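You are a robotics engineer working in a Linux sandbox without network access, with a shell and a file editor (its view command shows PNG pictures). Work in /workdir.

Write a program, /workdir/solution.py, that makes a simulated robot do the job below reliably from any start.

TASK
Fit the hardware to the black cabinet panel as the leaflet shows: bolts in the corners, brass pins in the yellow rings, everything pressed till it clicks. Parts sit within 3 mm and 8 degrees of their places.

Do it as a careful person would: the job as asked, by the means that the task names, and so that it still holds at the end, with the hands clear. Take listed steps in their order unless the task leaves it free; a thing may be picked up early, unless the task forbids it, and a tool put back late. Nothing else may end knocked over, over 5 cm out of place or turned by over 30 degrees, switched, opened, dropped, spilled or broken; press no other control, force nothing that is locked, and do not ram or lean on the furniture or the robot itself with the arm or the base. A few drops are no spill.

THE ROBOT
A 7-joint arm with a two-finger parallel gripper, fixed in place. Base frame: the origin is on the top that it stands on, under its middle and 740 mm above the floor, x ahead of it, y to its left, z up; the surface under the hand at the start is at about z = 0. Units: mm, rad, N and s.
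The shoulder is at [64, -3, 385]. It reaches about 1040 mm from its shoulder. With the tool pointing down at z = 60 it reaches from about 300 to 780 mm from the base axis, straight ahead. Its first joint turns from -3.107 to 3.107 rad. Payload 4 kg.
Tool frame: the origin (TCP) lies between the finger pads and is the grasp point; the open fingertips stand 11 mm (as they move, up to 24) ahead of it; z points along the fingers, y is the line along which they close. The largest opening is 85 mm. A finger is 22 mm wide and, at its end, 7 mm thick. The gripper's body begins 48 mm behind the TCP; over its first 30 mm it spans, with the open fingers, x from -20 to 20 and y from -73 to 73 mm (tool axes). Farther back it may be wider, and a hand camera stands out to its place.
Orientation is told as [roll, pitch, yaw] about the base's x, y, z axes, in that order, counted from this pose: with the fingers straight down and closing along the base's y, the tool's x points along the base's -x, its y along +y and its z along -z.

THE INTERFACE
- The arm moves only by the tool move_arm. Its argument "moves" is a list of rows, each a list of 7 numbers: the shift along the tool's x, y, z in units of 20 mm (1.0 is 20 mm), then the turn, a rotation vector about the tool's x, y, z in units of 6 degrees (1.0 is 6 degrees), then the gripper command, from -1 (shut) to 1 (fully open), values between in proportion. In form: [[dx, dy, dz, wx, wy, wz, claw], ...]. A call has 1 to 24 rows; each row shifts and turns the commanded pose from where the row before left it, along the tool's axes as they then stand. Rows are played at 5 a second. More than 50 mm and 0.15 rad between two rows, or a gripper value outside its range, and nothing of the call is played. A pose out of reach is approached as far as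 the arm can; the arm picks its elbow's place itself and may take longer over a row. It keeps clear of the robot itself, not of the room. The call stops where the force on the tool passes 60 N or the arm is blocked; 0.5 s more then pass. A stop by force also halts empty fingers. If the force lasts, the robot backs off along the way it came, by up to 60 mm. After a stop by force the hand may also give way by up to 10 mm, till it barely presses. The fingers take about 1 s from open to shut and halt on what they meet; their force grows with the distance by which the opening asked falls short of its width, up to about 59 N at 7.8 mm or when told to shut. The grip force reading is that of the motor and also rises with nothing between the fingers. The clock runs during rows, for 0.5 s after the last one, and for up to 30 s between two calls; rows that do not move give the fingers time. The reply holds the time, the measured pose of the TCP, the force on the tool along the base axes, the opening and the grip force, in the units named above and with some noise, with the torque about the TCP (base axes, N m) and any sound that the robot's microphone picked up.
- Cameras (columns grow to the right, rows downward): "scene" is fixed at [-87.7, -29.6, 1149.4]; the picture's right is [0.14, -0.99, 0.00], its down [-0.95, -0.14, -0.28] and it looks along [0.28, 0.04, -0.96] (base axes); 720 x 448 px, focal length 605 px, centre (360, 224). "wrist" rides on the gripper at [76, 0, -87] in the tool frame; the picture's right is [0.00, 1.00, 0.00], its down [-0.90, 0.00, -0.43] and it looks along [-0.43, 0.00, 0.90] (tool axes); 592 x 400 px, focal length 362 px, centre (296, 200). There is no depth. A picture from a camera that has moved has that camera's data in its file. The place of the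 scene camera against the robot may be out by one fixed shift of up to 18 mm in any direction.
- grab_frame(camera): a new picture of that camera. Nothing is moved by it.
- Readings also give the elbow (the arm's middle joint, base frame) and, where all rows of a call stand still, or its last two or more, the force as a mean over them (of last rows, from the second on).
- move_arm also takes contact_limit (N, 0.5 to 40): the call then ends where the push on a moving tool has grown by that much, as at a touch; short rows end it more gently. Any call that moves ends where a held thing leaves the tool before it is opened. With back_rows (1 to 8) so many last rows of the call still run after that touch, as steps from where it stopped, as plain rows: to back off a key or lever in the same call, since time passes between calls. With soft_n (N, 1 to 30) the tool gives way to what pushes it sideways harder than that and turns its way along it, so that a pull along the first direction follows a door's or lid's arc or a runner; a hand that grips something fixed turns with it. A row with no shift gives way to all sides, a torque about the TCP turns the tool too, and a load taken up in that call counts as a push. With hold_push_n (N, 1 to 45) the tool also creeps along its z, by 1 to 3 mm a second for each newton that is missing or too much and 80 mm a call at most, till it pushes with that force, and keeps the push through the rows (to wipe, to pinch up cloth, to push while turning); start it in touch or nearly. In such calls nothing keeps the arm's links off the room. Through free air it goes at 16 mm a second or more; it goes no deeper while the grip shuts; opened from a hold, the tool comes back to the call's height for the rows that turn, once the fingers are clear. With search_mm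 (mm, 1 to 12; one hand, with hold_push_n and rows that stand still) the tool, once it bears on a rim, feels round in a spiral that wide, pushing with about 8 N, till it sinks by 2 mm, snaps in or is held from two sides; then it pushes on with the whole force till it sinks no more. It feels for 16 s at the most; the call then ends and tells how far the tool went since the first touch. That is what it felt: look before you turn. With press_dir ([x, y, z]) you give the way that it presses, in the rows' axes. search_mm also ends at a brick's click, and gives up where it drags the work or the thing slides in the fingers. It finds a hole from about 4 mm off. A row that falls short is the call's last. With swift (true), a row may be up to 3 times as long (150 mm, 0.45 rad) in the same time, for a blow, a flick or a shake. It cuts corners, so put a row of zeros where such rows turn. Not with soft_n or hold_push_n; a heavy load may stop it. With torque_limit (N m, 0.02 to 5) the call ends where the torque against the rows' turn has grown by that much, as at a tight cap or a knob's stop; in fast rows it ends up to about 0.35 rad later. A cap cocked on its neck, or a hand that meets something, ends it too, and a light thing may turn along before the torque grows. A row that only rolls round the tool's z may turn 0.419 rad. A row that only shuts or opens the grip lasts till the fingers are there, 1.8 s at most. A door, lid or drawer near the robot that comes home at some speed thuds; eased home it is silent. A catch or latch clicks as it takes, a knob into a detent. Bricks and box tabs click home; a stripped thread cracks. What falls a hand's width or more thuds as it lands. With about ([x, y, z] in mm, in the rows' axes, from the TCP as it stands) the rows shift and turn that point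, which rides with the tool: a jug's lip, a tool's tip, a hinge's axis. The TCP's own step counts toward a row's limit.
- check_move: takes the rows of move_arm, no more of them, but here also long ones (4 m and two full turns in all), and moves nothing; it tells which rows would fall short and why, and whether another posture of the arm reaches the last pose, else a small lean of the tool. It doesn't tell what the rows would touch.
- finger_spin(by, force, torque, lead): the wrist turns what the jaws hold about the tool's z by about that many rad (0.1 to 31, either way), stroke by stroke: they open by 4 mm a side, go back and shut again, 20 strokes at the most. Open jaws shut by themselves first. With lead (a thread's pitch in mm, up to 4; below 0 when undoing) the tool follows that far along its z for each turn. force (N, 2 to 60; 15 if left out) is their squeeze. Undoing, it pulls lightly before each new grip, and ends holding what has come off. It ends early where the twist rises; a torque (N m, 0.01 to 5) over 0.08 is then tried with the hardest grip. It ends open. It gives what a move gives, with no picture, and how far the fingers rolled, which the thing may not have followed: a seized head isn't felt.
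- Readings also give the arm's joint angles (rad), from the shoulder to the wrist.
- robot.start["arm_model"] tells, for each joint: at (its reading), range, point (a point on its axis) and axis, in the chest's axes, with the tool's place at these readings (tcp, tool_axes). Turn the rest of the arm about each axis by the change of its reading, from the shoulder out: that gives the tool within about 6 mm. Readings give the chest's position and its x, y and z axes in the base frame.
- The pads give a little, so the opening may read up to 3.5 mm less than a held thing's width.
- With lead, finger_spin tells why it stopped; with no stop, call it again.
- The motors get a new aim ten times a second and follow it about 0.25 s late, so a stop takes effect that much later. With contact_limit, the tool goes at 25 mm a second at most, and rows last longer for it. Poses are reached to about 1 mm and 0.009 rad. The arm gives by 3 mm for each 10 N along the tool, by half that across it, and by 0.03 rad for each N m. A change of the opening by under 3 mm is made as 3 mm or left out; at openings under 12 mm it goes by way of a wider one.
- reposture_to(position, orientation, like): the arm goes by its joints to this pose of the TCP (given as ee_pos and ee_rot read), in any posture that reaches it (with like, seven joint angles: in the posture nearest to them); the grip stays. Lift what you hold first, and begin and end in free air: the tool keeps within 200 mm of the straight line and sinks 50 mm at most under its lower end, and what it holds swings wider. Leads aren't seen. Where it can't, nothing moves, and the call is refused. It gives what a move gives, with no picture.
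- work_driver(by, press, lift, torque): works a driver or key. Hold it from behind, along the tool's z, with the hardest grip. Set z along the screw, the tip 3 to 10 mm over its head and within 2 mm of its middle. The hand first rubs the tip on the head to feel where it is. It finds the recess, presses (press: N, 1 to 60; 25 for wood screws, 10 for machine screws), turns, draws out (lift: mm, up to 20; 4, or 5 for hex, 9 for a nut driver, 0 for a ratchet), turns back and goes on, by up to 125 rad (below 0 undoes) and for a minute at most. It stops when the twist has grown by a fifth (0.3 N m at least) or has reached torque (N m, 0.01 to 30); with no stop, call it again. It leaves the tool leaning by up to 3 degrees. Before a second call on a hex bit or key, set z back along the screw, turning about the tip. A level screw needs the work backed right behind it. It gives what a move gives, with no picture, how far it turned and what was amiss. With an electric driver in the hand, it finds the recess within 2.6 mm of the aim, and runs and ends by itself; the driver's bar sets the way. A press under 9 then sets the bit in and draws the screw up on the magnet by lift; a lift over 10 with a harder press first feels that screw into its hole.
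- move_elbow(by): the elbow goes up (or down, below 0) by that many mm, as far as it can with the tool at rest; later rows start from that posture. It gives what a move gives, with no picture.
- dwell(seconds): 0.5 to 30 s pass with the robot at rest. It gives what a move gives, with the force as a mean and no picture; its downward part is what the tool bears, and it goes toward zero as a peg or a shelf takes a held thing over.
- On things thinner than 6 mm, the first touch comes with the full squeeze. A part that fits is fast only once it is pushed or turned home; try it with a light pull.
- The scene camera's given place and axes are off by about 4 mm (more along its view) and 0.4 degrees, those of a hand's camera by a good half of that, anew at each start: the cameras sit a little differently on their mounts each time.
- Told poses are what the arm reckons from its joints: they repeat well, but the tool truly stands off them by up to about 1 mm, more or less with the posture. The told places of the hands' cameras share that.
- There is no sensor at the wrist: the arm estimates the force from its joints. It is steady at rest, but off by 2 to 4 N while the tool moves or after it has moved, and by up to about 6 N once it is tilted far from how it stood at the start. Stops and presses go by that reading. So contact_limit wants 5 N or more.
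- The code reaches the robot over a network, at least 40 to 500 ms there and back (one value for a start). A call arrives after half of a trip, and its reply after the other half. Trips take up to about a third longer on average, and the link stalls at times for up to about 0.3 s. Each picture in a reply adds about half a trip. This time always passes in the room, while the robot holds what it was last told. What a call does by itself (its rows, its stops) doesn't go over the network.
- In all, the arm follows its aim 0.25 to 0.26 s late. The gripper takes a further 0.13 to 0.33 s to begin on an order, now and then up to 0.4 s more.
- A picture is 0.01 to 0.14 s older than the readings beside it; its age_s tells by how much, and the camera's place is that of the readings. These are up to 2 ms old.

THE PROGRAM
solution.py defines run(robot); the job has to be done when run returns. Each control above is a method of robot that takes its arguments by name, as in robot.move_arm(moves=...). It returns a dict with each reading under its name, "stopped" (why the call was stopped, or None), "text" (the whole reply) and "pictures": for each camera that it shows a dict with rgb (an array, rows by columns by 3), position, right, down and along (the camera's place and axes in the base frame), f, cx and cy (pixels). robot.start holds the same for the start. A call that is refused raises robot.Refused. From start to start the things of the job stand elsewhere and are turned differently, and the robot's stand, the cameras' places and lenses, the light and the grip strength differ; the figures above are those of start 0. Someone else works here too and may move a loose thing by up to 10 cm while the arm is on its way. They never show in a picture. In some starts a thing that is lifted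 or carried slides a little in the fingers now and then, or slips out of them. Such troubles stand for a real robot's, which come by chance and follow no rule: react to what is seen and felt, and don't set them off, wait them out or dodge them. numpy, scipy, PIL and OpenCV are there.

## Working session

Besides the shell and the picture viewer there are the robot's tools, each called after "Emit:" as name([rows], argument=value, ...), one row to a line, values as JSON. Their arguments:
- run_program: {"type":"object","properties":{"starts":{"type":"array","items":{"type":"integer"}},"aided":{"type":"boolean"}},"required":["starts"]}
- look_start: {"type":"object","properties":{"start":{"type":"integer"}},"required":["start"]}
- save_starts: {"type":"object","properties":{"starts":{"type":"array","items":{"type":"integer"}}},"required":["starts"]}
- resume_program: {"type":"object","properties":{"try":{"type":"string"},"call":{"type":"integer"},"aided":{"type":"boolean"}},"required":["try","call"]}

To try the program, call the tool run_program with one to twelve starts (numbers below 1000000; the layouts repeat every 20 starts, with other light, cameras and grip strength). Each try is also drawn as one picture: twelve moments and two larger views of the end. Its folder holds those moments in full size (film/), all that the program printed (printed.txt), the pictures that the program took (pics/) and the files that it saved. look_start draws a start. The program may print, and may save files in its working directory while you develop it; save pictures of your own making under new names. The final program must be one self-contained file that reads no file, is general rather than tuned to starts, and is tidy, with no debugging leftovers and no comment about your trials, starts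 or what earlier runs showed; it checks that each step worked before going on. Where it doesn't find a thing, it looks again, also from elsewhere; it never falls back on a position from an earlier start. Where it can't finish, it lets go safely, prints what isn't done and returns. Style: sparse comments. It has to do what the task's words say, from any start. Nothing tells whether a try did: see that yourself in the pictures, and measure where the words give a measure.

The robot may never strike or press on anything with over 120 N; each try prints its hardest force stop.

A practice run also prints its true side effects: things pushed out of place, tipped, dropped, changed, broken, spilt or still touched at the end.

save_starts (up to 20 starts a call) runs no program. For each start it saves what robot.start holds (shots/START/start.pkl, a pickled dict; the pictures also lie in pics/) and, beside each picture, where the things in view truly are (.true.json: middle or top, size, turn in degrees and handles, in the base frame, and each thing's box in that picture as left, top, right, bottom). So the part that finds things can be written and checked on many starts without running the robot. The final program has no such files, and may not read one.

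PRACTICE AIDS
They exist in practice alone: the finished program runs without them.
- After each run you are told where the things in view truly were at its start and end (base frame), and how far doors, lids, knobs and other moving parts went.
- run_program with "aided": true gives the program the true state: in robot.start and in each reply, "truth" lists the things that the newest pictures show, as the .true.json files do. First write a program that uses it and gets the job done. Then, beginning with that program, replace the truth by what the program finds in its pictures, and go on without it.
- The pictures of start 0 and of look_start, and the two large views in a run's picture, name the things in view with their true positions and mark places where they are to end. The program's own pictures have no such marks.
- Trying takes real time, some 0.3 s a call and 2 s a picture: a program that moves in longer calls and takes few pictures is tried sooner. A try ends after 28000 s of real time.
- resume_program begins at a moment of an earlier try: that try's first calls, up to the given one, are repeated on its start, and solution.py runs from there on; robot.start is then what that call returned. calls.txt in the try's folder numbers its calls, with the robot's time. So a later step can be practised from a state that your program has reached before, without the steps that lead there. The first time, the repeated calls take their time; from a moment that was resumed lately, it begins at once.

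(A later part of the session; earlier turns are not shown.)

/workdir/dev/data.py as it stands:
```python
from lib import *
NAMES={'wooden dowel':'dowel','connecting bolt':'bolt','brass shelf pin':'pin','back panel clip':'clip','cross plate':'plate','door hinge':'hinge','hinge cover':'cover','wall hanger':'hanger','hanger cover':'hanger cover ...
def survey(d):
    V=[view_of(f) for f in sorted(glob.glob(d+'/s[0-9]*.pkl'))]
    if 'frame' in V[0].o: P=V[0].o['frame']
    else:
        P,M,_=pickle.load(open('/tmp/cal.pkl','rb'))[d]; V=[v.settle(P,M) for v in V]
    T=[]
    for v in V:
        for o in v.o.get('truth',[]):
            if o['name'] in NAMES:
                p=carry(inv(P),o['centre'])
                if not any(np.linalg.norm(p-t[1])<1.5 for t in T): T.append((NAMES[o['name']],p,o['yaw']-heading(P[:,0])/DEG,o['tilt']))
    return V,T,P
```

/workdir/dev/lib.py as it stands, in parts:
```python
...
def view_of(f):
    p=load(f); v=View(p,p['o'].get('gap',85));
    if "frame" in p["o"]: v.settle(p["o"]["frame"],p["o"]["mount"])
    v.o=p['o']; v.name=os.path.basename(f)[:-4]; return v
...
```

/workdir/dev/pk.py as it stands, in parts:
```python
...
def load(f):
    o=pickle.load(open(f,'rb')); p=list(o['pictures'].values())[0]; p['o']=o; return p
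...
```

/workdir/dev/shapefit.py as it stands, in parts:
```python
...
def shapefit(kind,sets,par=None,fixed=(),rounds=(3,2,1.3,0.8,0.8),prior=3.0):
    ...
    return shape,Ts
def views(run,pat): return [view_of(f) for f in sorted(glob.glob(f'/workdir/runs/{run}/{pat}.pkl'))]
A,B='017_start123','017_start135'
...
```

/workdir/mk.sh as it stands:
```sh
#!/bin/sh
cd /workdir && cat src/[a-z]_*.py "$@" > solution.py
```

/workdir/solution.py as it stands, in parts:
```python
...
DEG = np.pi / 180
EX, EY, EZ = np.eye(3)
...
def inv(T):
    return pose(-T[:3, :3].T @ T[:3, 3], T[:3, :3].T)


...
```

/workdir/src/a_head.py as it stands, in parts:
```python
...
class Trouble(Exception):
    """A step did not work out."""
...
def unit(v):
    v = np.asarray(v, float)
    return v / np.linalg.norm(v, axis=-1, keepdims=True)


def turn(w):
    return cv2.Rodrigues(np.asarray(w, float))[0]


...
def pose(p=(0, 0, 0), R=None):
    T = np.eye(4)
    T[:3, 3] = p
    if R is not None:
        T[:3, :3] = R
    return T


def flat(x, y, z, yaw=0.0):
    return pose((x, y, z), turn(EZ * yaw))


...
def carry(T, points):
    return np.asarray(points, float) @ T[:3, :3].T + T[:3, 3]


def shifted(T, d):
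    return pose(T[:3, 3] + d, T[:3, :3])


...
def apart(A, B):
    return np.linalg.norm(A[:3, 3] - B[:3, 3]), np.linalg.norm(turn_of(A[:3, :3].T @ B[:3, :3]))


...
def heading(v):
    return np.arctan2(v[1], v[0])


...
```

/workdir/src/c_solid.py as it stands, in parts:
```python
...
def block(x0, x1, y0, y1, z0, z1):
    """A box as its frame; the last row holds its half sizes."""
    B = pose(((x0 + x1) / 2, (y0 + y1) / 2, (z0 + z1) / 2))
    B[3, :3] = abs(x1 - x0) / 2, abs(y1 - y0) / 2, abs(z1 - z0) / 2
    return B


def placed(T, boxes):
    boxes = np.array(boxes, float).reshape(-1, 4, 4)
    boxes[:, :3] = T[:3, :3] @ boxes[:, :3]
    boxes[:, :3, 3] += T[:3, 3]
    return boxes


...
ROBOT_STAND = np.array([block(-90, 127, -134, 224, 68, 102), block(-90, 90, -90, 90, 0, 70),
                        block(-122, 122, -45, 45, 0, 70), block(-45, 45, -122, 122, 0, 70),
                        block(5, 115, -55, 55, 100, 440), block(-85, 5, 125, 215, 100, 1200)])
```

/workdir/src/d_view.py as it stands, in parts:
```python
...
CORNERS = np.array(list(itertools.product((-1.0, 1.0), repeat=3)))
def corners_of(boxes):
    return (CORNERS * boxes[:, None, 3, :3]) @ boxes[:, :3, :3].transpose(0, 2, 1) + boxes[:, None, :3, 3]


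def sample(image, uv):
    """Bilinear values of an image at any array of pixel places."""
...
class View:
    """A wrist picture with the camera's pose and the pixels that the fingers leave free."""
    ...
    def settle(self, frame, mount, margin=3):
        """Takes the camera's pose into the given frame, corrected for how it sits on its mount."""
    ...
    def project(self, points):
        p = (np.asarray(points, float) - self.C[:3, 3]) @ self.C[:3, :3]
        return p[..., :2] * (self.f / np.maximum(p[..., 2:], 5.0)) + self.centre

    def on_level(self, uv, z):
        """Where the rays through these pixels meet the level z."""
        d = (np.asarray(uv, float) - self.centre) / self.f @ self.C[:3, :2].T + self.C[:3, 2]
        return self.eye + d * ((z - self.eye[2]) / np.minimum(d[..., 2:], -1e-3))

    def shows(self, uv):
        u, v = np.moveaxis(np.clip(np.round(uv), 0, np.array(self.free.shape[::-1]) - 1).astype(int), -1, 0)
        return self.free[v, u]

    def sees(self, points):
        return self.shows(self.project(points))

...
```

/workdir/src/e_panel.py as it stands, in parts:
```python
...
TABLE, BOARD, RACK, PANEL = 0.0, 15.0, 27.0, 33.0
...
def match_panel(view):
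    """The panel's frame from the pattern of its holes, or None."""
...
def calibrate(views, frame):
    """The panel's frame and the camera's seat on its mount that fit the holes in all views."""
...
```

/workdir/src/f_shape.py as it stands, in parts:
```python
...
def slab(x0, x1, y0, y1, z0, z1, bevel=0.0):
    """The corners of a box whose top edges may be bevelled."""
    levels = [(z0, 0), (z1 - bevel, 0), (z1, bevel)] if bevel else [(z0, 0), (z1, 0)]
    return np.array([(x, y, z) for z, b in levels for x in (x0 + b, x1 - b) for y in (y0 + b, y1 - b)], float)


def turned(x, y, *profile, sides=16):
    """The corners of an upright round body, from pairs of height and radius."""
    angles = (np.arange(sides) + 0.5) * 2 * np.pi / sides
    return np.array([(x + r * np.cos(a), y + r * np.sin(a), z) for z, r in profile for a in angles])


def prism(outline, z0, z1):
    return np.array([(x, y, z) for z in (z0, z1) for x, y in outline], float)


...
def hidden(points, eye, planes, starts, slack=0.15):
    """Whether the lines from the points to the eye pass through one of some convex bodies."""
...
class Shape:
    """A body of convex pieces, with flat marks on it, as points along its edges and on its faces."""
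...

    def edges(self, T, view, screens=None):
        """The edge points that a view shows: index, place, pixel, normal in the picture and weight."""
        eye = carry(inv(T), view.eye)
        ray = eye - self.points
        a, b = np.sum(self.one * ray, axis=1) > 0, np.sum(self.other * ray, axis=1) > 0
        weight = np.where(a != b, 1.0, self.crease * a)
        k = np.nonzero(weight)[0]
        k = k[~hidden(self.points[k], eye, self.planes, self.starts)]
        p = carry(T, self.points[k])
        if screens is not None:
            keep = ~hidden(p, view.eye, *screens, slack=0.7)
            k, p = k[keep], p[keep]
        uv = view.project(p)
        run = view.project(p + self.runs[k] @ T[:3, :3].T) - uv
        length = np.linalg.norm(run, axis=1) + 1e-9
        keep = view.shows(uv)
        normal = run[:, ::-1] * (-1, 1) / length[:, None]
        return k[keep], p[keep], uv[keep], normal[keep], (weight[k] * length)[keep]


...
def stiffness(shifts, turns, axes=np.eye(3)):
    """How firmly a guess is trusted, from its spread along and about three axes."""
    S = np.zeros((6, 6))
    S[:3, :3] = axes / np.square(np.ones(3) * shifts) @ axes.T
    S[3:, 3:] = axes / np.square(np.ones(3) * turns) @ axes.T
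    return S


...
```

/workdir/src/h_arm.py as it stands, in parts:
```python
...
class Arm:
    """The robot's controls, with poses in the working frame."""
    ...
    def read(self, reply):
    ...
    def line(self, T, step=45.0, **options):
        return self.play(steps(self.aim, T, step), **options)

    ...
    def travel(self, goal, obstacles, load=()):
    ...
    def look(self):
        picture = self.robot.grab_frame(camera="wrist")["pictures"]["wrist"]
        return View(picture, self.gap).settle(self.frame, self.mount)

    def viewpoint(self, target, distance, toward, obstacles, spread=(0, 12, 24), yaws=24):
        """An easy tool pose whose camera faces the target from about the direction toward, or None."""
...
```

View /tmp/a.png

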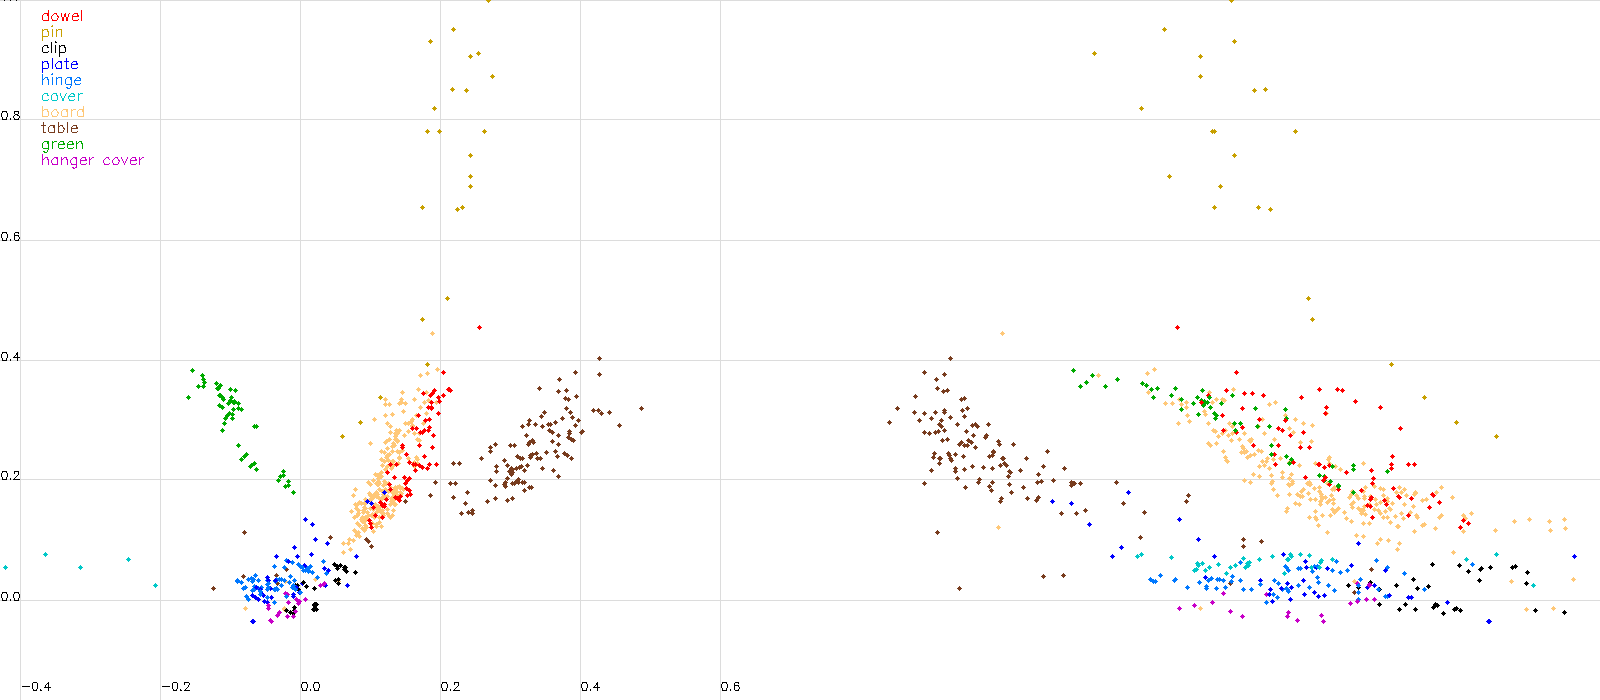

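```bash
cd /workdir && cat > src/g_kinds.py <<'E'


# ---------------------------------------------------------------- the kit
# A part's own frame lies at the level of the panel's top when the part is fitted.

def peg(x, y, radius, depth):
    return turned(x, y, (-depth, radius - 1), (1 - depth, radius), (0, radius))


def disc(x, y, z, radius, sides=12):
    return turned(x, y, (z, radius), sides=sides), EZ


def window(x0, x1, y, z):
    return np.array([(x0, -y, z), (x1, -y, z), (x1, y, z), (x0, y, z)]), EZ


def mirrored(outline):
    return [(x, s * y) for x, y in outline for s in (1, -1)]


SHAPES = {
    "dowel": Shape([turned(0, 0, (-12, 2.8), (-10.8, 3.9), (16.8, 3.9), (18, 2.8))]),
    "bolt": Shape([peg(0, 0, 3.9, 10), turned(0, 0, (0, 4.9), (1.6, 4.9)), turned(0, 0, (1.6, 3.9), (25.7, 3.9)),
                   turned(0, 0, (25.7, 1.8), (29.3, 1.8)),
                   turned(0, 0, (29.3, 2.3), (30.6, 3.7), (33.6, 3.7), (34.6, 2.7))]),
    "pin": Shape([peg(0, 0, 2.3, 9), turned(0, 0, (0, 4.9), (1.3, 4.9)), turned(0, 0, (1.3, 3.9), (13, 3.9), (14, 2.9))]),
    "clip": Shape([slab(-14, 14, -7, 7, 0, 16.2), peg(-8, 0, 2.3, 9), peg(8, 0, 2.3, 9)],
                  [window(2.2, 9.7, 4.3, 16.2), window(-9.7, -2.2, 4.3, 16.2)]),
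    "plate": Shape([prism([(s * x, y) for x, y in mirrored([(20, 9), (22, 8.6), (23.7, 7.5), (24.8, 5.9), (25.2, 4)])
                           for s in (1, -1)], 0, 3.8),
                    slab(-6, 6, -20, 20, 0, 10.5, 1.5), peg(-16, 0, 3.8, 10), peg(16, 0, 3.8, 10)],
                   [disc(-16, 0, 4.3, 3.6), disc(16, 0, 4.3, 3.6)]),
    "hinge": Shape([slab(-9, 9, -23.4, 25.8, 4, 18), slab(-5, 5, -13, 13, 18, 22, 1.3),
                    np.array([(x, y, z) for x in (-8.5, 8.5)
                              for y, z in ((-23.4, 18), (-38.2, 16.6), (-53.6, 11.5), (-53.6, 6), (-23.4, 4.2))]),
                    turned(0, -66.8, (-2.5, 17.5), (9.3, 17.5), sides=24), slab(-6, 6, -66.7, -53.6, 8, 11)]
                   + [prism([(s * x, y - 70.8) for x, y in mirrored([(16, 8.5), (26.2, 7.5), (28.7, 6.2), (29.7, 3.5)])],
                            8, 9.5) for s in (1, -1)],
                   [disc(0, -66.8, 9.3, 15.8, 24), disc(-24, -70.8, 9.5, 2), disc(24, -70.8, 9.5, 2), disc(0, 20, 18, 2.8)]),
    "hinge cover": Shape([slab(-8.7, 8.7, -16.8, 16.8, 18, 26.8, 0.4)]),
    "hanger": Shape([slab(-18, 18, -26, 26, 0, 18.5, 2), peg(0, -16, 4.8, 10), peg(0, 16, 4.8, 10),
                     slab(-6, 6, 26, 66.2, 6, 8.5), slab(-16, 6, 66.2, 68.8, 3, 13)]),
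    "hanger cover": Shape([slab(-20.8, 20.8, -28.8, 28.8, 1, 21, 0.3)]),
}


def tilted(axis, *angles):
    return [turn(axis * a * DEG) for a in angles]


class Kind:
    """A sort of part: its colour, the ways it can lie, its homes on the board and its places on the panel."""

    def __init__(self, name, colour, twin, lies, homes, places):
        self.name, self.colour, self.twin = name, colour, twin
        self.shape = SHAPES[name]
        self.lies = lies
        self.homes = [flat(*home) for home in homes]
        self.places = [flat(x, y, PANEL) for x, y in places]
        self.round = name in ("dowel", "bolt", "pin")

    def resting(self, lie, x, y, level, yaw):
        """The pose of the part as it lies on a level with its middle over a point."""
        R = turn(EZ * yaw) @ lie
        middle = R @ self.shape.middle
        return pose((x - middle[0], y - middle[1], level - (self.shape.corners @ R[2]).min()), R)


PALE, WOOD, BRASS, TEAL = range(4)
ROW = (-395, -350, -305, -260)
KINDS = [
    Kind("dowel", WOOD, True, tilted(EX, 90), [(x, -145, RACK) for x in ROW],
         [(-189, -40), (-189, 20), (189, -40), (189, 20)]),
    Kind("bolt", PALE, False, tilted(EX, 92), [(x, -85, RACK) for x in ROW],
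         [(-189, -92), (-189, 72), (189, -92), (189, 72)]),
    Kind("pin", BRASS, False, tilted(EX, 95, 74), [(-400, -20, RACK), (-362, -20, RACK)], [(0, -93), (0, 66)]),
    Kind("clip", PALE, True, tilted(EX, 90, 0, 180, 30) + tilted(EY, 90), [(-315, -20, RACK), (-258, -20, RACK)],
         [(-110, 98), (55, 98)]),
    Kind("plate", PALE, True, tilted(EX, 0, 30, 50, 90, 180) + tilted(EY, 65, 160),
         [(280, -145, RACK), (380, -145, RACK)], [(-122, -93), (122, -93)]),
    Kind("hinge", PALE, False, tilted(EX, -4.5, 172) + tilted(EY, 77, -77), [(280, -0.5, 18.7), (380, -0.5, 18.7)],
         [(-122, -93), (122, -93)]),
    Kind("hinge cover", TEAL, True, tilted(EY, 0, 90), [(280, 93, 9.5), (380, 93, 9.5)], [(-122, -93), (122, -93)]),
    Kind("hanger", PALE, False, tilted(EY, 0, 30, -30, 90, -90, 180), [(-380, 60, RACK)], [(135, 66)]),
    Kind("hanger cover", PALE, True, tilted(EY, 0), [(-280, 75, 14.5)], [(135, 66)]),
]

FLOORS = np.array([block(-1200, 1200, -900, 900, -60, TABLE), block(-440, 440, -190, 140, 0, BOARD),
                   block(-200, 200, -130, 130, 0, PANEL)])
RACKS = np.array([block(-412, -243, -157, -133, 0, RACK), block(-412, -243, -97, -73, 0, RACK),
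                  block(-417, -239, -32, -8, 0, RACK), block(-392, -368, 34, 86, 0, RACK),
                  block(-297, -263, 50, 100, 0, 32)]
                 + [block(x - a, x + a, y - b, y + b, 0, z) for x in (280, 380) for y, a, b, z in (
                     (-145, 24, 9, RACK), (0, 8, 23, 22.5), (0, 5, 19, 28), (93, 8, 15, 27.5), (93, 4, 12, 31))]
                 + [block(s * x0, s * x1, t * y0, t * y1, 0, 30) for s in (1, -1) for t in (1, -1)
                    for x0, x1, y0, y1 in ((200, 208, 102, 138), (172, 208, 130, 138), (0, 25, 130, 138), (200, 208, 0, 26))])
FURNITURE = np.concatenate([FLOORS, RACKS])
WALL = np.array([block(-900, -630, -900, 900, 0, 1500)])


def ground(points, boxes=FURNITURE):
    """The height of the furniture under the points."""
    over = (np.abs(points[..., None, :2] - boxes[:, :2, 3]) < boxes[:, 3, :2]).all(axis=-1)
    return (over * (boxes[:, 2, 3] + boxes[:, 3, 2])).max(axis=-1)


class Part:
    def __init__(self, kind, T, score=0.0):
        self.kind, self.T, self.score = kind, T, score
        self.fitted = False

    @property
    def middle(self):
        return carry(self.T, self.kind.shape.middle)

    @property
    def boxes(self):
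        return placed(self.T, self.kind.shape.boxes)
E
cat > src/i_find.py <<'E'


# ---------------------------------------------------------------- finding parts

def ramp(x, low, high):
    return np.clip((x - low) / (high - low), 0, 1)


def colour_cast(views):
    """The panel's tint against its green, which is taken for the tint of the light."""
    spots = np.array([(x, y, PANEL) for x in range(-150, 151, 20) for y in range(-60, 41, 20)])
    seen = np.concatenate([sample(view.soft, view.project(spots))[view.sees(spots)] for view in views]) + 4
    return np.median(np.log(seen / seen[:, 1:2]), axis=0).astype(np.float32)


def colours(rgb, cast):
    """How pale, wooden, brassy and teal these pixels look."""
    r, g, b = np.moveaxis(rgb * np.exp(-cast * (1 - (rgb[..., 1:2] / 255) ** 2)), -1, 0)
    lit = ramp(g, 35, 65)
    pale = ramp(np.maximum(r, g) - b, 16 + 0.1 * g, 6 + 0.05 * g) * ramp(g - r, 12 + 0.2 * g, 6 + 0.12 * g) * lit
    wood = ramp(r - b, 12, 26) * ramp(r - g, 2, 10) * ramp(g, 50, 90) * ramp((g - b) / (g + 20), 0.5, 0.38)
    brass = ramp((g - b) / (g + 20), 0.22, 0.4) * ramp(r - g, -4, 6) * ramp(g, 25, 55)
    teal = ramp(g - r, 12, 30) * ramp(b - r, 5, 20) * ramp(g - b, -15, -3)
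    return np.stack([pale, wood, brass, teal], -1).astype(np.float32)


def standing_out(view, size):
    """How much brighter in red each pixel is than what lies around it."""
    red = view.soft[..., 0]
    around = cv2.morphologyEx(red, cv2.MORPH_OPEN, cv2.getStructuringElement(cv2.MORPH_ELLIPSE, (size, size)))
    return ramp((red - around) / (red + 20), 0.02, 0.1)


class Relief:
    """Edges and colours of several views, laid on a stack of levels over a patch of the table."""

    CELL, RISE, LEVELS, WAYS = 1.5, 4.0, 14, 6

    def __init__(self, views, cast, low, high):
        self.low = np.asarray(low, float) - 75
        self.size = w, h = tuple(int(n) for n in (np.asarray(high) + 75 - self.low) / self.CELL)
        self.maps = np.zeros((self.WAYS + 4, self.LEVELS, h, w), np.uint8)
        layers = [self.features(view, cast) for view in views]
        for level in range(self.LEVELS):
            total = np.zeros((h, w, 12), np.float32)
            for view, groups in zip(views, layers):
                K = np.array([[view.f, 0, view.centre[0]], [0, view.f, view.centre[1]], [0, 0, 1]])
                corner = np.append(self.low, (level + 0.5) * self.RISE)
                H = K @ view.C[:3, :3].T @ np.column_stack([EX * self.CELL, EY * self.CELL, corner - view.eye])
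                for k, group in enumerate(groups):
                    total[..., 4 * k:4 * k + 4] += cv2.warpPerspective(
                        group, H, (w, h), flags=cv2.INTER_LINEAR | cv2.WARP_INVERSE_MAP)
            self.maps[:, level] = np.moveaxis(255 * total[..., :10] / (total[..., 10:11] + 1e-3), -1, 0)
        x, y = np.meshgrid(np.arange(w), np.arange(h))
        self.places = np.dstack([x, y]) * self.CELL + self.low
        self.inside = ((self.places >= low) & (self.places <= np.asarray(high) - 2)).all(axis=2)
        self.ground = ground(self.places[::2, ::2]).repeat(2, axis=0).repeat(2, axis=1)[:h, :w]

    def features(self, view, cast):
        xx, xy, yy = cv2.split(view.tensor)
        middle = view.on_level(view.centre, BOARD)
        maps = []
        for angle in np.arange(self.WAYS) * np.pi / self.WAYS:
            ty, tx = unit(view.project(middle + (np.cos(angle), np.sin(angle), 0)) - view.centre).astype(np.float32)[::-1]
            across = np.maximum(2 * (xx * ty ** 2 - 2 * xy * tx * ty + yy * tx ** 2) - xx - yy, 0)
            maps.append(across ** 2 / ((xx + yy + 1e-6) * (xx + yy + 0.8)))
        tints = colours(view.soft, cast)
        tints[..., WOOD] *= standing_out(view, int(8 * view.f / np.linalg.norm(view.eye - middle)) * 2 + 1)
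        u, v = np.meshgrid(np.arange(xx.shape[1]), np.arange(xx.shape[0]))
        ray = unit(view.on_level(np.dstack([u, v]), BOARD) - view.eye)
        weight = (view.free * ray[..., 2] ** 8).astype(np.float32)
        stack = np.dstack(maps + [tints, np.ones_like(xx), np.ones_like(xx)]) * weight[..., None]
        return [np.ascontiguousarray(stack[..., k:k + 4]) for k in (0, 4, 8)]

    def index(self, channel, points):
        x, y = np.round(points[..., :2] / self.CELL).astype(int).T
        level = np.clip(points[..., 2] // self.RISE, 0, self.LEVELS - 1).astype(int).T
        return (((channel.T * self.LEVELS + level) * self.size[1] + y) * self.size[0] + x).T

    def search(self, kind, lie, most):
        """The likeliest poses of a part that lies in a given way, as pairs of score and pose."""
        T = kind.resting(lie, 0, 0, 0, 0)
        edges, angles, skin = top_view(kind.shape, T)
        period = np.pi if np.allclose(np.abs(lie[2]).max(), 1, atol=1e-3) and kind.twin and (
            kind.round or abs(lie[2, 2]) > 0.9) else 2 * np.pi
        yaws = np.linspace(0, period, int(period * kind.shape.radius / 3.5) + 6, endpoint=False)
        spins = np.array([turn(EZ * yaw) for yaw in yaws]).transpose(0, 2, 1)
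        ways = np.round((angles + yaws[:, None]) * self.WAYS / np.pi).astype(int) % self.WAYS
        flat_maps, found = self.maps.ravel(), []
        reach = np.ones((int(kind.shape.radius / self.CELL) + 1,) * 2, np.uint8)
        for level in (TABLE, BOARD, RACK, PANEL):
            near = cv2.dilate((self.ground == level).astype(np.uint8), reach if level < RACK else None) > 0
            tint = self.maps[self.WAYS + kind.colour, min(int((level + skin[:, 2].mean()) // self.RISE), self.LEVELS - 1)]
            seeds = near & self.inside & (self.ground < level + 16) & (cv2.blur(tint, (4, 4)) > 70)
            seeds[::2, ::2] = seeds[1::2, 1::2] = False
            seeds = np.flatnonzero(seeds)
            best = np.zeros(len(seeds))
            best_yaw = np.zeros(len(seeds))
            for yaw, at_edges, at_skin in zip(yaws, self.index(ways, edges @ spins + EZ * level), self.index(
                    np.array(self.WAYS + kind.colour), skin @ spins + EZ * level)):
                k = np.nonzero(flat_maps[seeds + at_edges[::4, None]].mean(axis=0) > 50)[0]
                score = (flat_maps[seeds[k] + at_edges[:, None]].mean(axis=0) / 255
                         * np.sqrt(flat_maps[seeds[k] + at_skin[:, None]].mean(axis=0) / 255))
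                better = score > best[k]
                best[k[better]], best_yaw[k[better]] = score[better], yaw
            places = self.places.reshape(-1, 2)[seeds]
            for _ in range(most if len(seeds) else 0):
                k = np.argmax(best)
                if best[k] < 0.2:
                    break
                found.append((best[k], kind.resting(lie, *places[k], level, best_yaw[k])))
                best[np.linalg.norm(places - places[k], axis=1) < 0.5 * kind.shape.radius] = 0
        return found


def spread_evenly(weights, count):
    return np.searchsorted(np.cumsum(weights), (np.arange(count) + 0.5) / count * np.sum(weights))


def seen_skin(shape, T, eye, count):
    """Points on the faces that show toward the eye."""
    ray = unit(carry(inv(T), eye) - shape.skin)
    weight = shape.skin_areas * np.maximum(np.sum(shape.skin_normals * ray, axis=1), 0)
    weight *= 0.2 + np.maximum(shape.skin_normals @ T[2, :3], 0) ** 2
    k = np.nonzero(weight > 1e-6)[0]
    k = k[~hidden(shape.skin[k], carry(inv(T), eye), shape.planes, shape.starts)]
    return carry(T, shape.skin[k[spread_evenly(weight[k], count)]])


def top_view(shape, T):
    """Edge points with their directions and face points of a shape as seen from above."""
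    eye = np.array([0.0, 0.0, 2000.0])
    k, weight = shape.showing(carry(inv(T), eye))
    runs = shape.runs[k] @ T[:3, :3].T
    pick = spread_evenly(weight * np.linalg.norm(runs[:, :2], axis=1), 48)
    return carry(T, shape.points[k[pick]]), heading(runs[pick].T), seen_skin(shape, T, eye, 16)
E
python3 - <<'E'
s=open('/workdir/src/f_shape.py').read()
old=s[s.index('    def edges(self, T, view'):s.index('        p = carry(T, self.points[k])')]
new='''    def showing(self, eye):
        """The indices and weights of the edge points that show toward an eye in the shape's own frame."""
        ray = eye - self.points
        a, b = np.sum(self.one * ray, axis=1) > 0, np.sum(self.other * ray, axis=1) > 0
        weight = np.where(a != b, 1.0, self.crease * a)
        k = np.nonzero(weight)[0]
        k = k[~hidden(self.points[k], eye, self.planes, self.starts)]
        return k, weight[k]

    def edges(self, T, view, screens=None):
        """The edge points that a view shows: index, place, pixel, normal in the picture and weight."""
        k, weight = self.showing(carry(inv(T), view.eye))
'''
s=s.replace(old,new).replace("k, p = k[keep], p[keep]","k, p, weight = k[keep], p[keep], weight[keep]").replace("(weight[k] * length)[keep]","(weight * length)[keep]")
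open('/workdir/src/f_shape.py','w').write(s)
E
cat > dev/t_search.py <<'E'
from data import *
for d in sys.argv[1:]:
    V,T,P=survey('/workdir/runs/'+d); t=time.time(); cast=colour_cast(V)
    R=Relief(V,cast,(-560,-280),(540,230)); t1=time.time(); print(d,'relief %.1f'%(t1-t))
    for kind in KINDS:
        t1=time.time(); F=sorted([(s,n,M) for n,lie in enumerate(kind.lies) for s,M in R.search(kind,lie,8)],key=lambda f:-f[0])
        tr=[x for x in T if x[0].replace('hinge ','')==kind.name.replace('hinge ','')]
        hit=lambda M:[i for i,x in enumerate(tr) if np.linalg.norm((carry(M,kind.shape.middle)-x[1])[:2])<7]
        out=[]
        for i,x in enumerate(tr):
            if any(np.linalg.norm(carry(h,kind.shape.middle)-x[1])<3 for h in kind.homes): continue
            r=[(k,f) for k,f in enumerate(F) if i in hit(f[2])]
            out.append('%.2f#%d'%(r[0][1][0],sum(not hit(f[2]) for f in F[:r[0][0]])) if r else 'MISS%s'%x[1].round())
        false=[(round(f[0],2),carry(f[2],kind.shape.middle).round().astype(int).tolist()) for f in F if not hit(f[2])][:1]
        if out: print('  ',kind.name,'%.1fs'%(time.time()-t1),*out,'| false',*[(float(a),b) for a,b in false])
E
cd dev && python3 t_search.py 016_start105 016_start107 016_start108 016_start110 015_start1 015_start2
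```

```text
016_start105 relief 4.7
   dowel 0.0s MISS[-435.  -17.   19.] 0.54#0 0.51#0 | false (0.5, [49, 138, 4])
   pin 0.0s 0.33#0 0.32#0 | false (0.29, [-276, 137, 20])
   clip 0.2s 0.42#2 | false (0.43, [-186, 125, 40])
   plate 0.4s 0.61#0 | false (0.38, [-100, 179, 20])
   hinge 0.4s 0.48#0 0.42#0 | false (0.33, [144, 185, 29])
   hanger 0.5s 0.56#0 | false (0.38, [-437, 42, 29])
016_start107 relief 4.7
   dowel 0.0s MISS[-323.   25.   19.] MISS[-360.  117.   19.] MISS[ -32. -150.   19.] MISS[-298.   18.   19.] | false (0.67, [-122, 138, 4])
   pin 0.0s 0.21#2 0.38#0 | false (0.25, [-458, -182, 5])
   clip 0.3s 0.47#2 | false (0.48, [186, 125, 40])
   plate 0.4s 0.42#0 0.49#0 | false (0.42, [-110, 112, 53])
   hinge 0.5s 0.37#1 | false (0.37, [166, 186, 29])
   hanger 0.7s 0.66#0 | false (0.43, [-143, 112, 51])
016_start108 relief 4.8
   dowel 0.0s 0.63#0 MISS[-428.  -69.   18.] | false (0.61, [-68, 136, 19])
   pin 0.0s 0.29#0 0.21#5 | false (0.23, [-422, -110, 20])
   clip 0.2s 0.51#0 0.46#12 | false (0.49, [452, -187, 13])
   plate 0.4s 0.38#9 | false (0.43, [457, -182, 23])
   hinge 0.4s 0.46#0 0.59#0 | false (0.37, [134, 161, 44])
   hanger 0.6s 0.38#9 | false (0.41, [-146, 112, 51])
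016_start110 relief 4.7
   dowel 0.0s MISS[-254.   58.   19.] MISS[-402.  -45.   19.] MISS[-438. -106.   19.] | false (0.64, [46, 136, 19])
   pin 0.0s 0.22#0 0.29#0 | false (0.21, [-377, 28, 20])
   plate 0.4s 0.54#0 0.67#0 | false (0.39, [378, 8, 38])
   hanger 0.5s 0.61#0 | false (0.4, [-155, 112, 51])
   hanger cover 0.0s 0.60#0 | false (0.41, [-332, 126, 25])
015_start1 relief 4.3
   dowel 0.0s MISS[-430.   27.   19.] MISS[-425. -161.   19.] | false (0.65, [148, 138, 4])
   pin 0.0s 0.36#0 0.37#0 | false (0.3, [-278, 154, 5])
   clip 0.3s 0.41#12 | false (0.46, [199, 190, 12])
   plate 0.5s MISS[ 358. -194.   17.] | false (0.43, [160, 216, 20])
   hinge 0.5s 0.52#0 0.42#0 | false (0.38, [204, 176, 29])
   hanger 0.7s 0.60#0 | false (0.39, [175, 180, 18])
015_start2 relief 4.6
   dowel 0.0s 0.37#0 0.45#0 | false (0.35, [-14, -188, 4])
   pin 0.0s 0.40#0 0.43#0 | false (0.33, [-456, -133, 5])
   clip 0.2s 0.55#0 | false (0.46, [-316, -13, 27])
   plate 0.3s 0.54#0 0.26#41 | false (0.41, [127, 220, 20])
   hinge 0.3s 0.47#0 0.40#0 | false (0.37, [72, 188, 29])
   hanger 0.5s 0.60#0 | false (0.45, [86, 188, 18])
```

```bash
cd /workdir && python3 - <<'E'
s=open('src/i_find.py').read()
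s=s.replace('''        maps = []
        for angle in np.arange(self.WAYS) * np.pi / self.WAYS:
            ty, tx = unit(view.project(middle + (np.cos(angle), np.sin(angle), 0)) - view.centre).astype(np.float32)[::-1]
            across = np.maximum(2 * (xx * ty ** 2 - 2 * xy * tx * ty + yy * tx ** 2) - xx - yy, 0)
            maps.append(across ** 2 / ((xx + yy + 1e-6) * (xx + yy + 0.8)))
''','''        maps = []
        _, _, uv, normals, _ = FIXED.edges(np.eye(4), view)
        for angle in np.arange(self.WAYS) * np.pi / self.WAYS:
            tx, ty = unit(view.project(middle + (np.cos(angle), np.sin(angle), 0)) - view.centre).tolist()
            across = np.maximum(2 * (xx * ty ** 2 - 2 * xy * tx * ty + yy * tx ** 2) - xx - yy, 0)
            new = np.ones_like(xx)
            u, v = np.round(uv[np.abs(normals @ (tx, ty)) < 0.55]).astype(int).T
            new[v, u] = 0.35
            maps.append(across ** 2 / ((xx + yy + 1e-6) * (xx + yy + 0.8)) * cv2.erode(new, np.ones((4, 4))))
''')
s+='''

def colour_match(kind, T, views, cast):
    """How much of the part's face has its colour, and how much of what lies around it has not."""
    inside = []
    for view in views:
        uv = view.project(seen_skin(kind.shape, T, view.eye, 30))
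        inside.append(colours(sample(view.soft, uv), cast)[view.shows(uv), kind.colour])
    inside = np.concatenate(inside)
    return float(inside.mean()) if len(inside) else 0.0


def lift_of(kind, T):
    """How far the part is from resting on the furniture: above it, or sunk into it if below 0."""
    points = carry(T, kind.shape.points[::3])
    near = FURNITURE[(np.abs(FURNITURE[:, :2, 3] - T[:2, 3]) < FURNITURE[:, 3, :2] + 100).all(axis=1)]
    out = np.abs(points[:, None] - near[:, :3, 3]) - near[:, 3, :3]
    return float(out.max(axis=2).min())


def nearest_rest(kind, T, within):
    """The pose of the part lying on level ground that is close to T, or None."""
    up, middle = T[2, :3], carry(T, kind.shape.middle)
    options = []
    for lie in kind.lies:
        for flip in (1, -1) if kind.twin else (1,):
            rest = lie[2] * (flip, flip, 1)
            if kind.round:
                rest = np.append(unit(up[:2] + 1e-9) * np.hypot(*rest[:2]), rest[2])
            options.append(rest)
    rest = max(options, key=lambda rest: rest @ up)
    if rest @ up < np.cos(within):
        return None
    R = T[:3, :3] @ turn(np.cross(rest, up) / np.sinc(np.arccos(min(rest @ up, 1)) / np.pi))
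    low = middle[2] + ((kind.shape.corners - kind.shape.middle) @ R[2]).min()
    level = min((TABLE, BOARD, RACK, PANEL), key=lambda z: abs(z - low))
    T = kind.resting(R, *middle[:2], level, 0)
    return T if abs(level - low) < 5 and abs(lift_of(kind, T)) < 1 else None


def examine(kind, guess, views, cast, screens=(), reach=3.0):
    """The part as the views show it near a guess, with a score from 0 to 1."""
    level = stiffness((4, 4, 0.15), (0.006, 0.006, 0.3))
    T, score = fit(kind.shape, guess, views, stiffness(4, 0.25), screens, reach)
    score *= 1 - 0.4 * ramp(abs(lift_of(kind, T)), 1.5, 6)
    for start in (T, guess) if kind.round else (T,):
        rest = nearest_rest(kind, start, 14 * DEG if kind.round else 6 * DEG)
        if rest is not None:
            rest, resting = fit(kind.shape, rest, views, level, screens, reach if start is guess else 1.0)
            if resting > score * (0.85 if kind.round else 0.95) and abs(lift_of(kind, rest)) < 1.5:
                T, score = rest, resting
    return Part(kind, T, score * np.sqrt(colour_match(kind, T, views, cast)))


def best_views(views, point, count=3):
    around = point + CORNERS[::2] * 12
    seeing = [view for view in views if view.sees(around).mean() > 0.6]
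    return sorted(seeing, key=lambda view: np.linalg.norm((view.eye - point) * (2, 2, 1)))[:count]
'''
open('src/i_find.py','w').write(s)
s=open('src/g_kinds.py').read()
s=s.replace("WALL =","FIXED = Shape([*corners_of(FURNITURE[1:])], [(slab(-200, 200, 109, 114, PANEL, PANEL)[[0, 1, 3, 2]], EZ)], 2.5)\nWALL =")
open('src/g_kinds.py','w').write(s)
E
cat > dev/t_search.py <<'E'
from data import *
for d in sys.argv[1:]:
    V,T,P=survey('/workdir/runs/'+d); t=time.time(); cast=colour_cast(V)
    R=Relief(V,cast,(-560,-280),(540,230)); t1=time.time(); print(d,'relief %.1f'%(t1-t))
    for kind in KINDS:
        t1=time.time(); F=sorted([(s,n,M) for n,lie in enumerate(kind.lies) for s,M in R.search(kind,lie,20)],key=lambda f:-f[0])
        mid=lambda M:carry(M,kind.shape.middle)
        F=[f for f in F if not(mid(f[2])[1]>160 and abs(mid(f[2])[0])<230)][:30]
        tr=[x for x in T if x[0].replace('hinge ','')==kind.name.replace('hinge ','')]
        hit=lambda M,r=7:[i for i,x in enumerate(tr) if np.linalg.norm((mid(M)-x[1])[:2])<r]
        near=lambda M:any(np.linalg.norm((mid(M)-x[1])[:2])<{'hinge':55,'hanger':50}.get(x[0],22) for x in T)
        if all(any(np.linalg.norm(mid(h)-x[1])<3 for h in kind.homes) for x in tr): continue
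        G=[]
        for s,n,M in F:
            vs=best_views(V,mid(M))
            if vs: p=examine(kind,M,vs,cast); G.append((p.score,s,p.T))
        G.sort(key=lambda g:-g[0]); out=[]
        for i,x in enumerate(tr):
            if any(np.linalg.norm(mid(h)-x[1])<3 for h in kind.homes): continue
            r=[(k,f) for k,f in enumerate(G) if i in hit(f[2])]
            out.append('%.2f(%.2f)#%d e%.1f t%.0f/%d,'%(*r[0][1][:2],sum(not near(f[2]) for f in G[:r[0][0]]),np.linalg.norm(mid(r[0][1][2])-x[1]),np.arccos(r[0][1][2][2,2])/DEG,x[3]) if r else 'MISS%s'%x[1].round())
        false=[(round(f[0],2),mid(f[2]).round().astype(int).tolist()) for f in G if not near(f[2])][:1]
        print('  ',kind.name,'%.1fs'%(time.time()-t1),*out,'| false',*[(float(a),b) for a,b in false])
E
cd dev && (OMP_NUM_THREADS=1 python3 t_search.py 016_start105 016_start107 016_start108 > /tmp/o1 & OMP_NUM_THREADS=1 python3 t_search.py 016_start110 015_start1 015_start2 > /tmp/o2; wait; cat /tmp/o1 /tmp/o2)
```

```text
016_start105 relief 6.6
   dowel 0.3s 0.70(0.38)#0 e0.7 t90/90, 0.73(0.53)#0 e1.1 t90/90, 0.75(0.51)#0 e0.7 t90/90, | false (0.61, [4, -173, 19])
   pin 0.2s 0.54(0.33)#0 e0.5 t74/94, 0.50(0.30)#0 e0.3 t74/94, | false
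   clip 0.4s 0.73(0.42)#0 e0.8 t90/90, | false
   plate 0.7s 0.70(0.38)#0 e2.5 t24/0, | false
   hinge 0.7s 0.69(0.48)#0 e1.1 t5/5, 0.61(0.31)#0 e1.0 t7/8, | false
   hanger 1.1s 0.73(0.49)#0 e0.5 t0/0, | false (0.18, [-280, 98, 30])
016_start107 relief 6.1
   dowel 0.3s 0.48(0.35)#17 e1.7 t90/90, MISS[-360.  117.   19.] MISS[ -32. -150.   19.] 0.50(0.36)#16 e1.7 t90/90, | false (0.72, [-40, 136, 19])
   pin 0.1s 0.27(0.20)#0 e1.7 t74/94, 0.49(0.34)#0 e2.5 t95/94, | false
   clip 0.5s 0.66(0.47)#0 e1.0 t90/90, | false
   plate 0.8s 0.53(0.33)#0 e1.2 t0/0, 0.66(0.49)#0 e3.5 t9/0, | false (0.23, [113, -221, 19])
   hinge 0.9s 0.53(0.36)#0 e2.2 t14/17, | false (0.21, [94, -227, 24])
   hanger 1.0s 0.65(0.66)#0 e1.8 t0/0, | false (0.11, [122, -220, 12])
016_start108 relief 5.9
   dowel 0.4s 0.77(0.60)#0 e0.8 t90/90, 0.50(0.45)#5 e4.0 t90/90, | false (0.62, [4, -172, 19])
   pin 0.1s 0.47(0.28)#0 e0.9 t95/94, MISS[-380.   43.   25.] | false
   clip 0.4s 0.77(0.51)#0 e1.5 t90/90, 0.76(0.46)#0 e2.7 t90/90, | false
   plate 0.7s 0.63(0.38)#0 e2.9 t90/90, | false
   hinge 0.9s 0.64(0.46)#0 e1.6 t5/5, 0.69(0.59)#0 e1.6 t5/5, | false (0.28, [65, -128, 62])
   hanger 1.0s 0.29(0.34)#0 e4.5 t9/30, | false (0.19, [115, 162, 15])
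016_start110 relief 6.6
   dowel 0.3s 0.65(0.49)#1 e0.3 t90/90, 0.57(0.32)#5 e0.3 t90/90, 0.62(0.48)#2 e0.8 t90/90, | false (0.67, [45, 136, 19])
   pin 0.1s 0.42(0.22)#0 e0.7 t95/94, 0.58(0.27)#0 e0.4 t95/94, | false
   plate 0.6s 0.72(0.42)#0 e0.5 t0/0, 0.69(0.67)#0 e0.7 t0/0, | false (0.17, [450, -112, 42])
   hanger 1.0s 0.76(0.31)#0 e0.4 t0/0, | false (0.28, [-309, -241, 13])
   hanger cover 0.1s 0.75(0.60)#0 e0.2 t0/0, | false (0.33, [-334, -264, 10])
015_start1 relief 6.1
   dowel 0.2s 0.56(0.36)#6 e0.7 t90/90, 0.56(0.38)#5 e1.1 t90/90, | false (0.6, [-64, 136, 19])
   pin 0.1s 0.62(0.31)#0 e0.7 t95/96, 0.53(0.37)#0 e1.0 t74/94, | false
   clip 0.5s 0.71(0.41)#0 e0.4 t90/90, | false (0.3, [239, 185, 16])
   plate 0.7s MISS[ 358. -194.   17.] | false (0.28, [242, 187, 23])
   hinge 1.0s 0.68(0.52)#0 e0.9 t5/5, 0.63(0.39)#0 e1.0 t8/7, | false (0.23, [200, -85, 60])
   hanger 1.1s 0.66(0.60)#0 e0.7 t0/0, | false (0.15, [244, 179, 18])
015_start2 relief 6.1
   dowel 0.3s 0.53(0.37)#3 e0.8 t90/90, 0.69(0.43)#0 e1.1 t90/90, | false (0.59, [-16, -172, 19])
   pin 0.2s 0.54(0.39)#0 e1.1 t74/94, 0.56(0.43)#0 e1.3 t74/94, | false (0.18, [-7, 68, 38])
   clip 0.4s 0.69(0.55)#0 e1.3 t90/90, | false
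   plate 0.7s 0.61(0.54)#0 e3.5 t7/0, 0.29(0.26)#1 e1.8 t42/47, | false (0.3, [-236, 174, 18])
   hinge 0.9s 0.60(0.47)#0 e1.8 t5/5, 0.55(0.40)#0 e2.1 t16/17, | false (0.2, [-238, 183, 10])
   hanger 1.0s 0.71(0.60)#0 e1.7 t0/0, | false (0.23, [-231, 182, 14])
```

```bash
cd /workdir
cat > src/j_bench.py <<'E'


# ---------------------------------------------------------------- the workplace

LEAFLET_LEAN = 27 * DEG
SURVEY = [(450, 110), (300, 110), (100, 110), (-100, 110), (-300, 120), (-440, 120), (-440, -20), (-300, -20),
          (-440, -160), (-300, -160), (-100, -150), (100, -150), (300, -160), (450, -160), (450, -20), (300, -20)]


def find_leaflet(views):
    """The room that the standing leaflet takes, from its light border; all of the back if it is not seen."""
    rim = [(s, 0, 0, 1) for s in range(-200, 201, 40)] + [
        (side * 210, t, -side, 0) for side in (1, -1) for t in range(10, 130, 20)]
    rim = np.array(rim, float)
    up = np.array([0, np.sin(LEAFLET_LEAN), np.cos(LEAFLET_LEAN)])
    pairs = np.array([np.outer(rim[:, 0] + d * rim[:, 2], EX) + np.outer(rim[:, 1] + d * rim[:, 3], up) for d in (4, -7)])
    feet = np.array([(x, y, 0) for x in range(-180, 181, 4) for y in range(148, 240, 3)], float)
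    best = (0.35, None)
    for yaw in np.arange(-6, 7, 2) * DEG:
        points = feet[:, None, None] + pairs @ turn(EZ * yaw).T
        total, count = np.zeros((2, len(feet), len(rim)))
        for view in views:
            uv = view.project(points)
            light, shown = sample(view.soft[..., 2], uv), view.shows(uv).all(axis=1)
            total += shown * ramp((light[:, 0] + 10) / (light[:, 1] + 10), 1.2, 2)
            count += shown
        score = (total / (count + 0.3)).mean(axis=1)
        if score.max() > best[0]:
            best = score.max(), flat(*feet[np.argmax(score)], yaw)
    foot, half = (flat(0, 155, 0), 340) if best[1] is None else (best[1], 214)
    return placed(foot @ pose(R=turn(EX * -LEAFLET_LEAN)), block(-half, half, -4, 90, 0, 302))


class Bench:
    """What is known about the things around the robot, and the looking that keeps it true."""

    def __init__(self, arm):
        self.arm = arm
        self.parts = []
        self.find_panel()

    def find_panel(self):
        arm = self.arm
        self.fixed = np.concatenate([ROBOT_STAND, [block(-2000, 2000, -2000, 2000, -50, 280)]])
        arm.line(shifted(arm.aim, EZ * max(0, 380 - arm.aim[2, 3])))
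        for x, y in ((330, 0), (330, -170), (330, 170), (220, -300), (220, 300), (460, 0)):
            overview = self.look_at(np.array([x, y, PANEL]), 520, EZ)
            frame = overview and match_panel(overview)
            if frame is not None:
                break
        else:
            raise Trouble("the panel was not found")
        views = [overview]
        self.adopt(frame, np.eye(4), views)
        for x, yaw in ((-70, 90), (-60, 0), (0, 270), (60, 180), (70, 90)):
            views.append(self.look_at(np.array([x, 0, PANEL]), 280, EZ, yaws=(yaw + np.arange(-45, 46, 15)) * DEG))
        views = [view for view in views if view]
        self.adopt(*calibrate(views, frame), views)
        self.cast = colour_cast(views)
        self.first_views = views

    def adopt(self, frame, mount, views):
        self.arm.adopt(frame, mount)
        self.leaflet = find_leaflet([view.settle(frame, mount) for view in views])
        self.fixed = np.concatenate([FURNITURE, WALL, self.leaflet, placed(inv(frame), ROBOT_STAND)])

    def obstacles(self, but=None):
        return np.concatenate([self.fixed] + [part.boxes for part in self.parts if part is not but])

    def look_at(self, target, distance, toward, **options):
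        """A view of a point from about a given direction, or None if the arm can't get there."""
        obstacles = self.obstacles()
        T = self.arm.viewpoint(target, distance, toward, obstacles, **options)
        if T is None:
            return None
        try:
            self.arm.travel(T, obstacles)
        except Trouble:
            return None
        return self.arm.look()

    def survey(self, spots, height=260):
        views = [self.look_at(np.array([x, y, BOARD]), height, EZ, spread=(0, 12, 24, 34)) for x, y in spots]
        return [view for view in views if view]
E
cat > dev/common.py <<'E'


import pickle,time
np.set_printoptions(suppress=True,precision=2,linewidth=160)
def extra(o):
    return [l for l in o['text'].split('\n') if l.split(':')[0] not in ('mean force','time','ee_pos','ee_rot','force','ft_torque','finger_gap','grip_force','joint angles','elbow','chest position','chest axes',"joints allow a turn about the tool's z of",'stops so far')]
LOG=open('log.txt','w')
def log(*a): print(*a,file=LOG,flush=True)
def sh(a,tag):
    o=a.reply
    log(tag,o['time'],np.round(a.T[:3,3],1),'err',np.round(a.T[:3,3]-a.aim[:3,3],1),round(apart(a.T,a.aim)[1],3),'F',np.round(a.force,1),'gap',o['finger_gap'],o['grip_force'],o['stopped'] or '',extra(o) or '')
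COUNT=[0]; TAG=['c']
def _look(a):
    o=a.robot.grab_frame(camera='wrist'); o.update(T=a.T,gap=a.gap,q=a.q,frame=a.frame,mount=a.mount)
    name=f'{TAG[0]}{COUNT[0]:03d}'; COUNT[0]+=1
    pickle.dump(o,open(f'{name}.pkl','wb'))
    v=View(o['pictures']['wrist'],a.gap).settle(a.frame,a.mount); v.name=name; v.truth=o.get('truth'); return v
Arm.look=_look
_read=Arm.read
def _r(a,reply):
    _read(a,reply)
    if 'text' in reply and COUNT[0] and extra(reply): log('   !',reply['time'],np.round(a.T[:3,3],1),np.round(a.force),extra(reply))
    return reply
Arm.read=_r
E
cat > dev/survey1.py <<'E'
def run(robot):
    a=Arm(robot); b=Bench(a); TAG[0]='s'
    log('frame',a.frame[:3,3],heading(a.frame[:,0])/DEG,'mount',a.mount[:3,3],'leaflet',b.leaflet[0,:3,3],b.leaflet[0,3,:3])
    V=b.survey(SURVEY); log(len(V))
E
./mk.sh dev/common.py dev/survey1.py
cat > /tmp/q.py <<'E'
import sys; sys.path.insert(0,'/workdir/dev')
from data import *
D=pickle.load(open('/tmp/cal.pkl','rb'))
for d,(P,M,_) in D.items():
    v=view_of(d+'/over.pkl').settle(P,M); t=time.time(); L=find_leaflet([v]); t=time.time()-t
    V=[view_of(f).settle(P,M) for f in glob.glob(d+'/c[0-9].pkl')]; L2=find_leaflet([v]+V)
    tr=[(carry(inv(P),o['centre']),o['yaw']-heading(P[:,0])/DEG,o['size']) for w in V+[v] for o in w.o['truth'] if 'leaflet' in o['name']][:1]
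    f=lambda L:(carry(pose(L[0,:3,3],L[0,:3,:3]),(0,-43,0)).round(),round(heading(L[0,:,0])/DEG),L[0,3,0])
    print(d[-3:],*f(L),*f(L2),*tr,'%.1f'%t)
E
python3 /tmp/q.py
```

```text
rt1 [ 54. 250. 135.] 2 214.0 [ 54. 250. 135.] 2 214.0 (array([ 53.42, 274.7 , 133.01]), np.float64(0.9810599309099644), [420.0, 193.0, 265.0]) 0.1
rt2 [-86. 247. 135.] 2 214.0 [-86. 250. 135.] 2 214.0 0.1
100 [106. 256. 135.] 2 214.0 [106. 256. 135.] 2 214.0 0.1
103 [ 48. 235. 135.] 0 214.0 [  0. 224. 135.] 0 340.0 0.1
104 [ 15. 240. 135.] 4 214.0 [ 19. 240. 135.] 4 214.0 0.0
105 [-12. 250. 135.] 0 214.0 [-16. 253. 135.] 0 214.0 (array([-13.18, 277.8 , 133.5 ]), np.float64(0.011438612635117806), [420.0, 193.0, 265.0]) 0.1
106 [ 46. 238. 135.] -2 214.0 [ 42. 301. 135.] 2 214.0 0.1
107 [  6. 253. 135.] 2 214.0 [ 14. 253. 135.] 2 214.0 (array([ 10.61, 277.71, 132.99]), np.float64(1.0202048362072986), [420.0, 193.0, 265.0]) 0.1
108 [-18. 238. 135.] -2 214.0 [-18. 241. 135.] -2 214.0 (array([-12.11, 267.55, 132.14]), np.float64(-3.078450730991648), [420.0, 193.0, 265.0]) 0.1
109 [ 80. 232. 135.] 0 214.0 [ 80. 235. 135.] 0 214.0 (array([ 80.63, 261.45, 132.78]), np.float64(-0.008624374711061478), [420.0, 193.0, 265.0]) 0.1
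110 [ 18. 244. 135.] 2 214.0 [ 16. 244. 135.] 0 214.0 0.1
```

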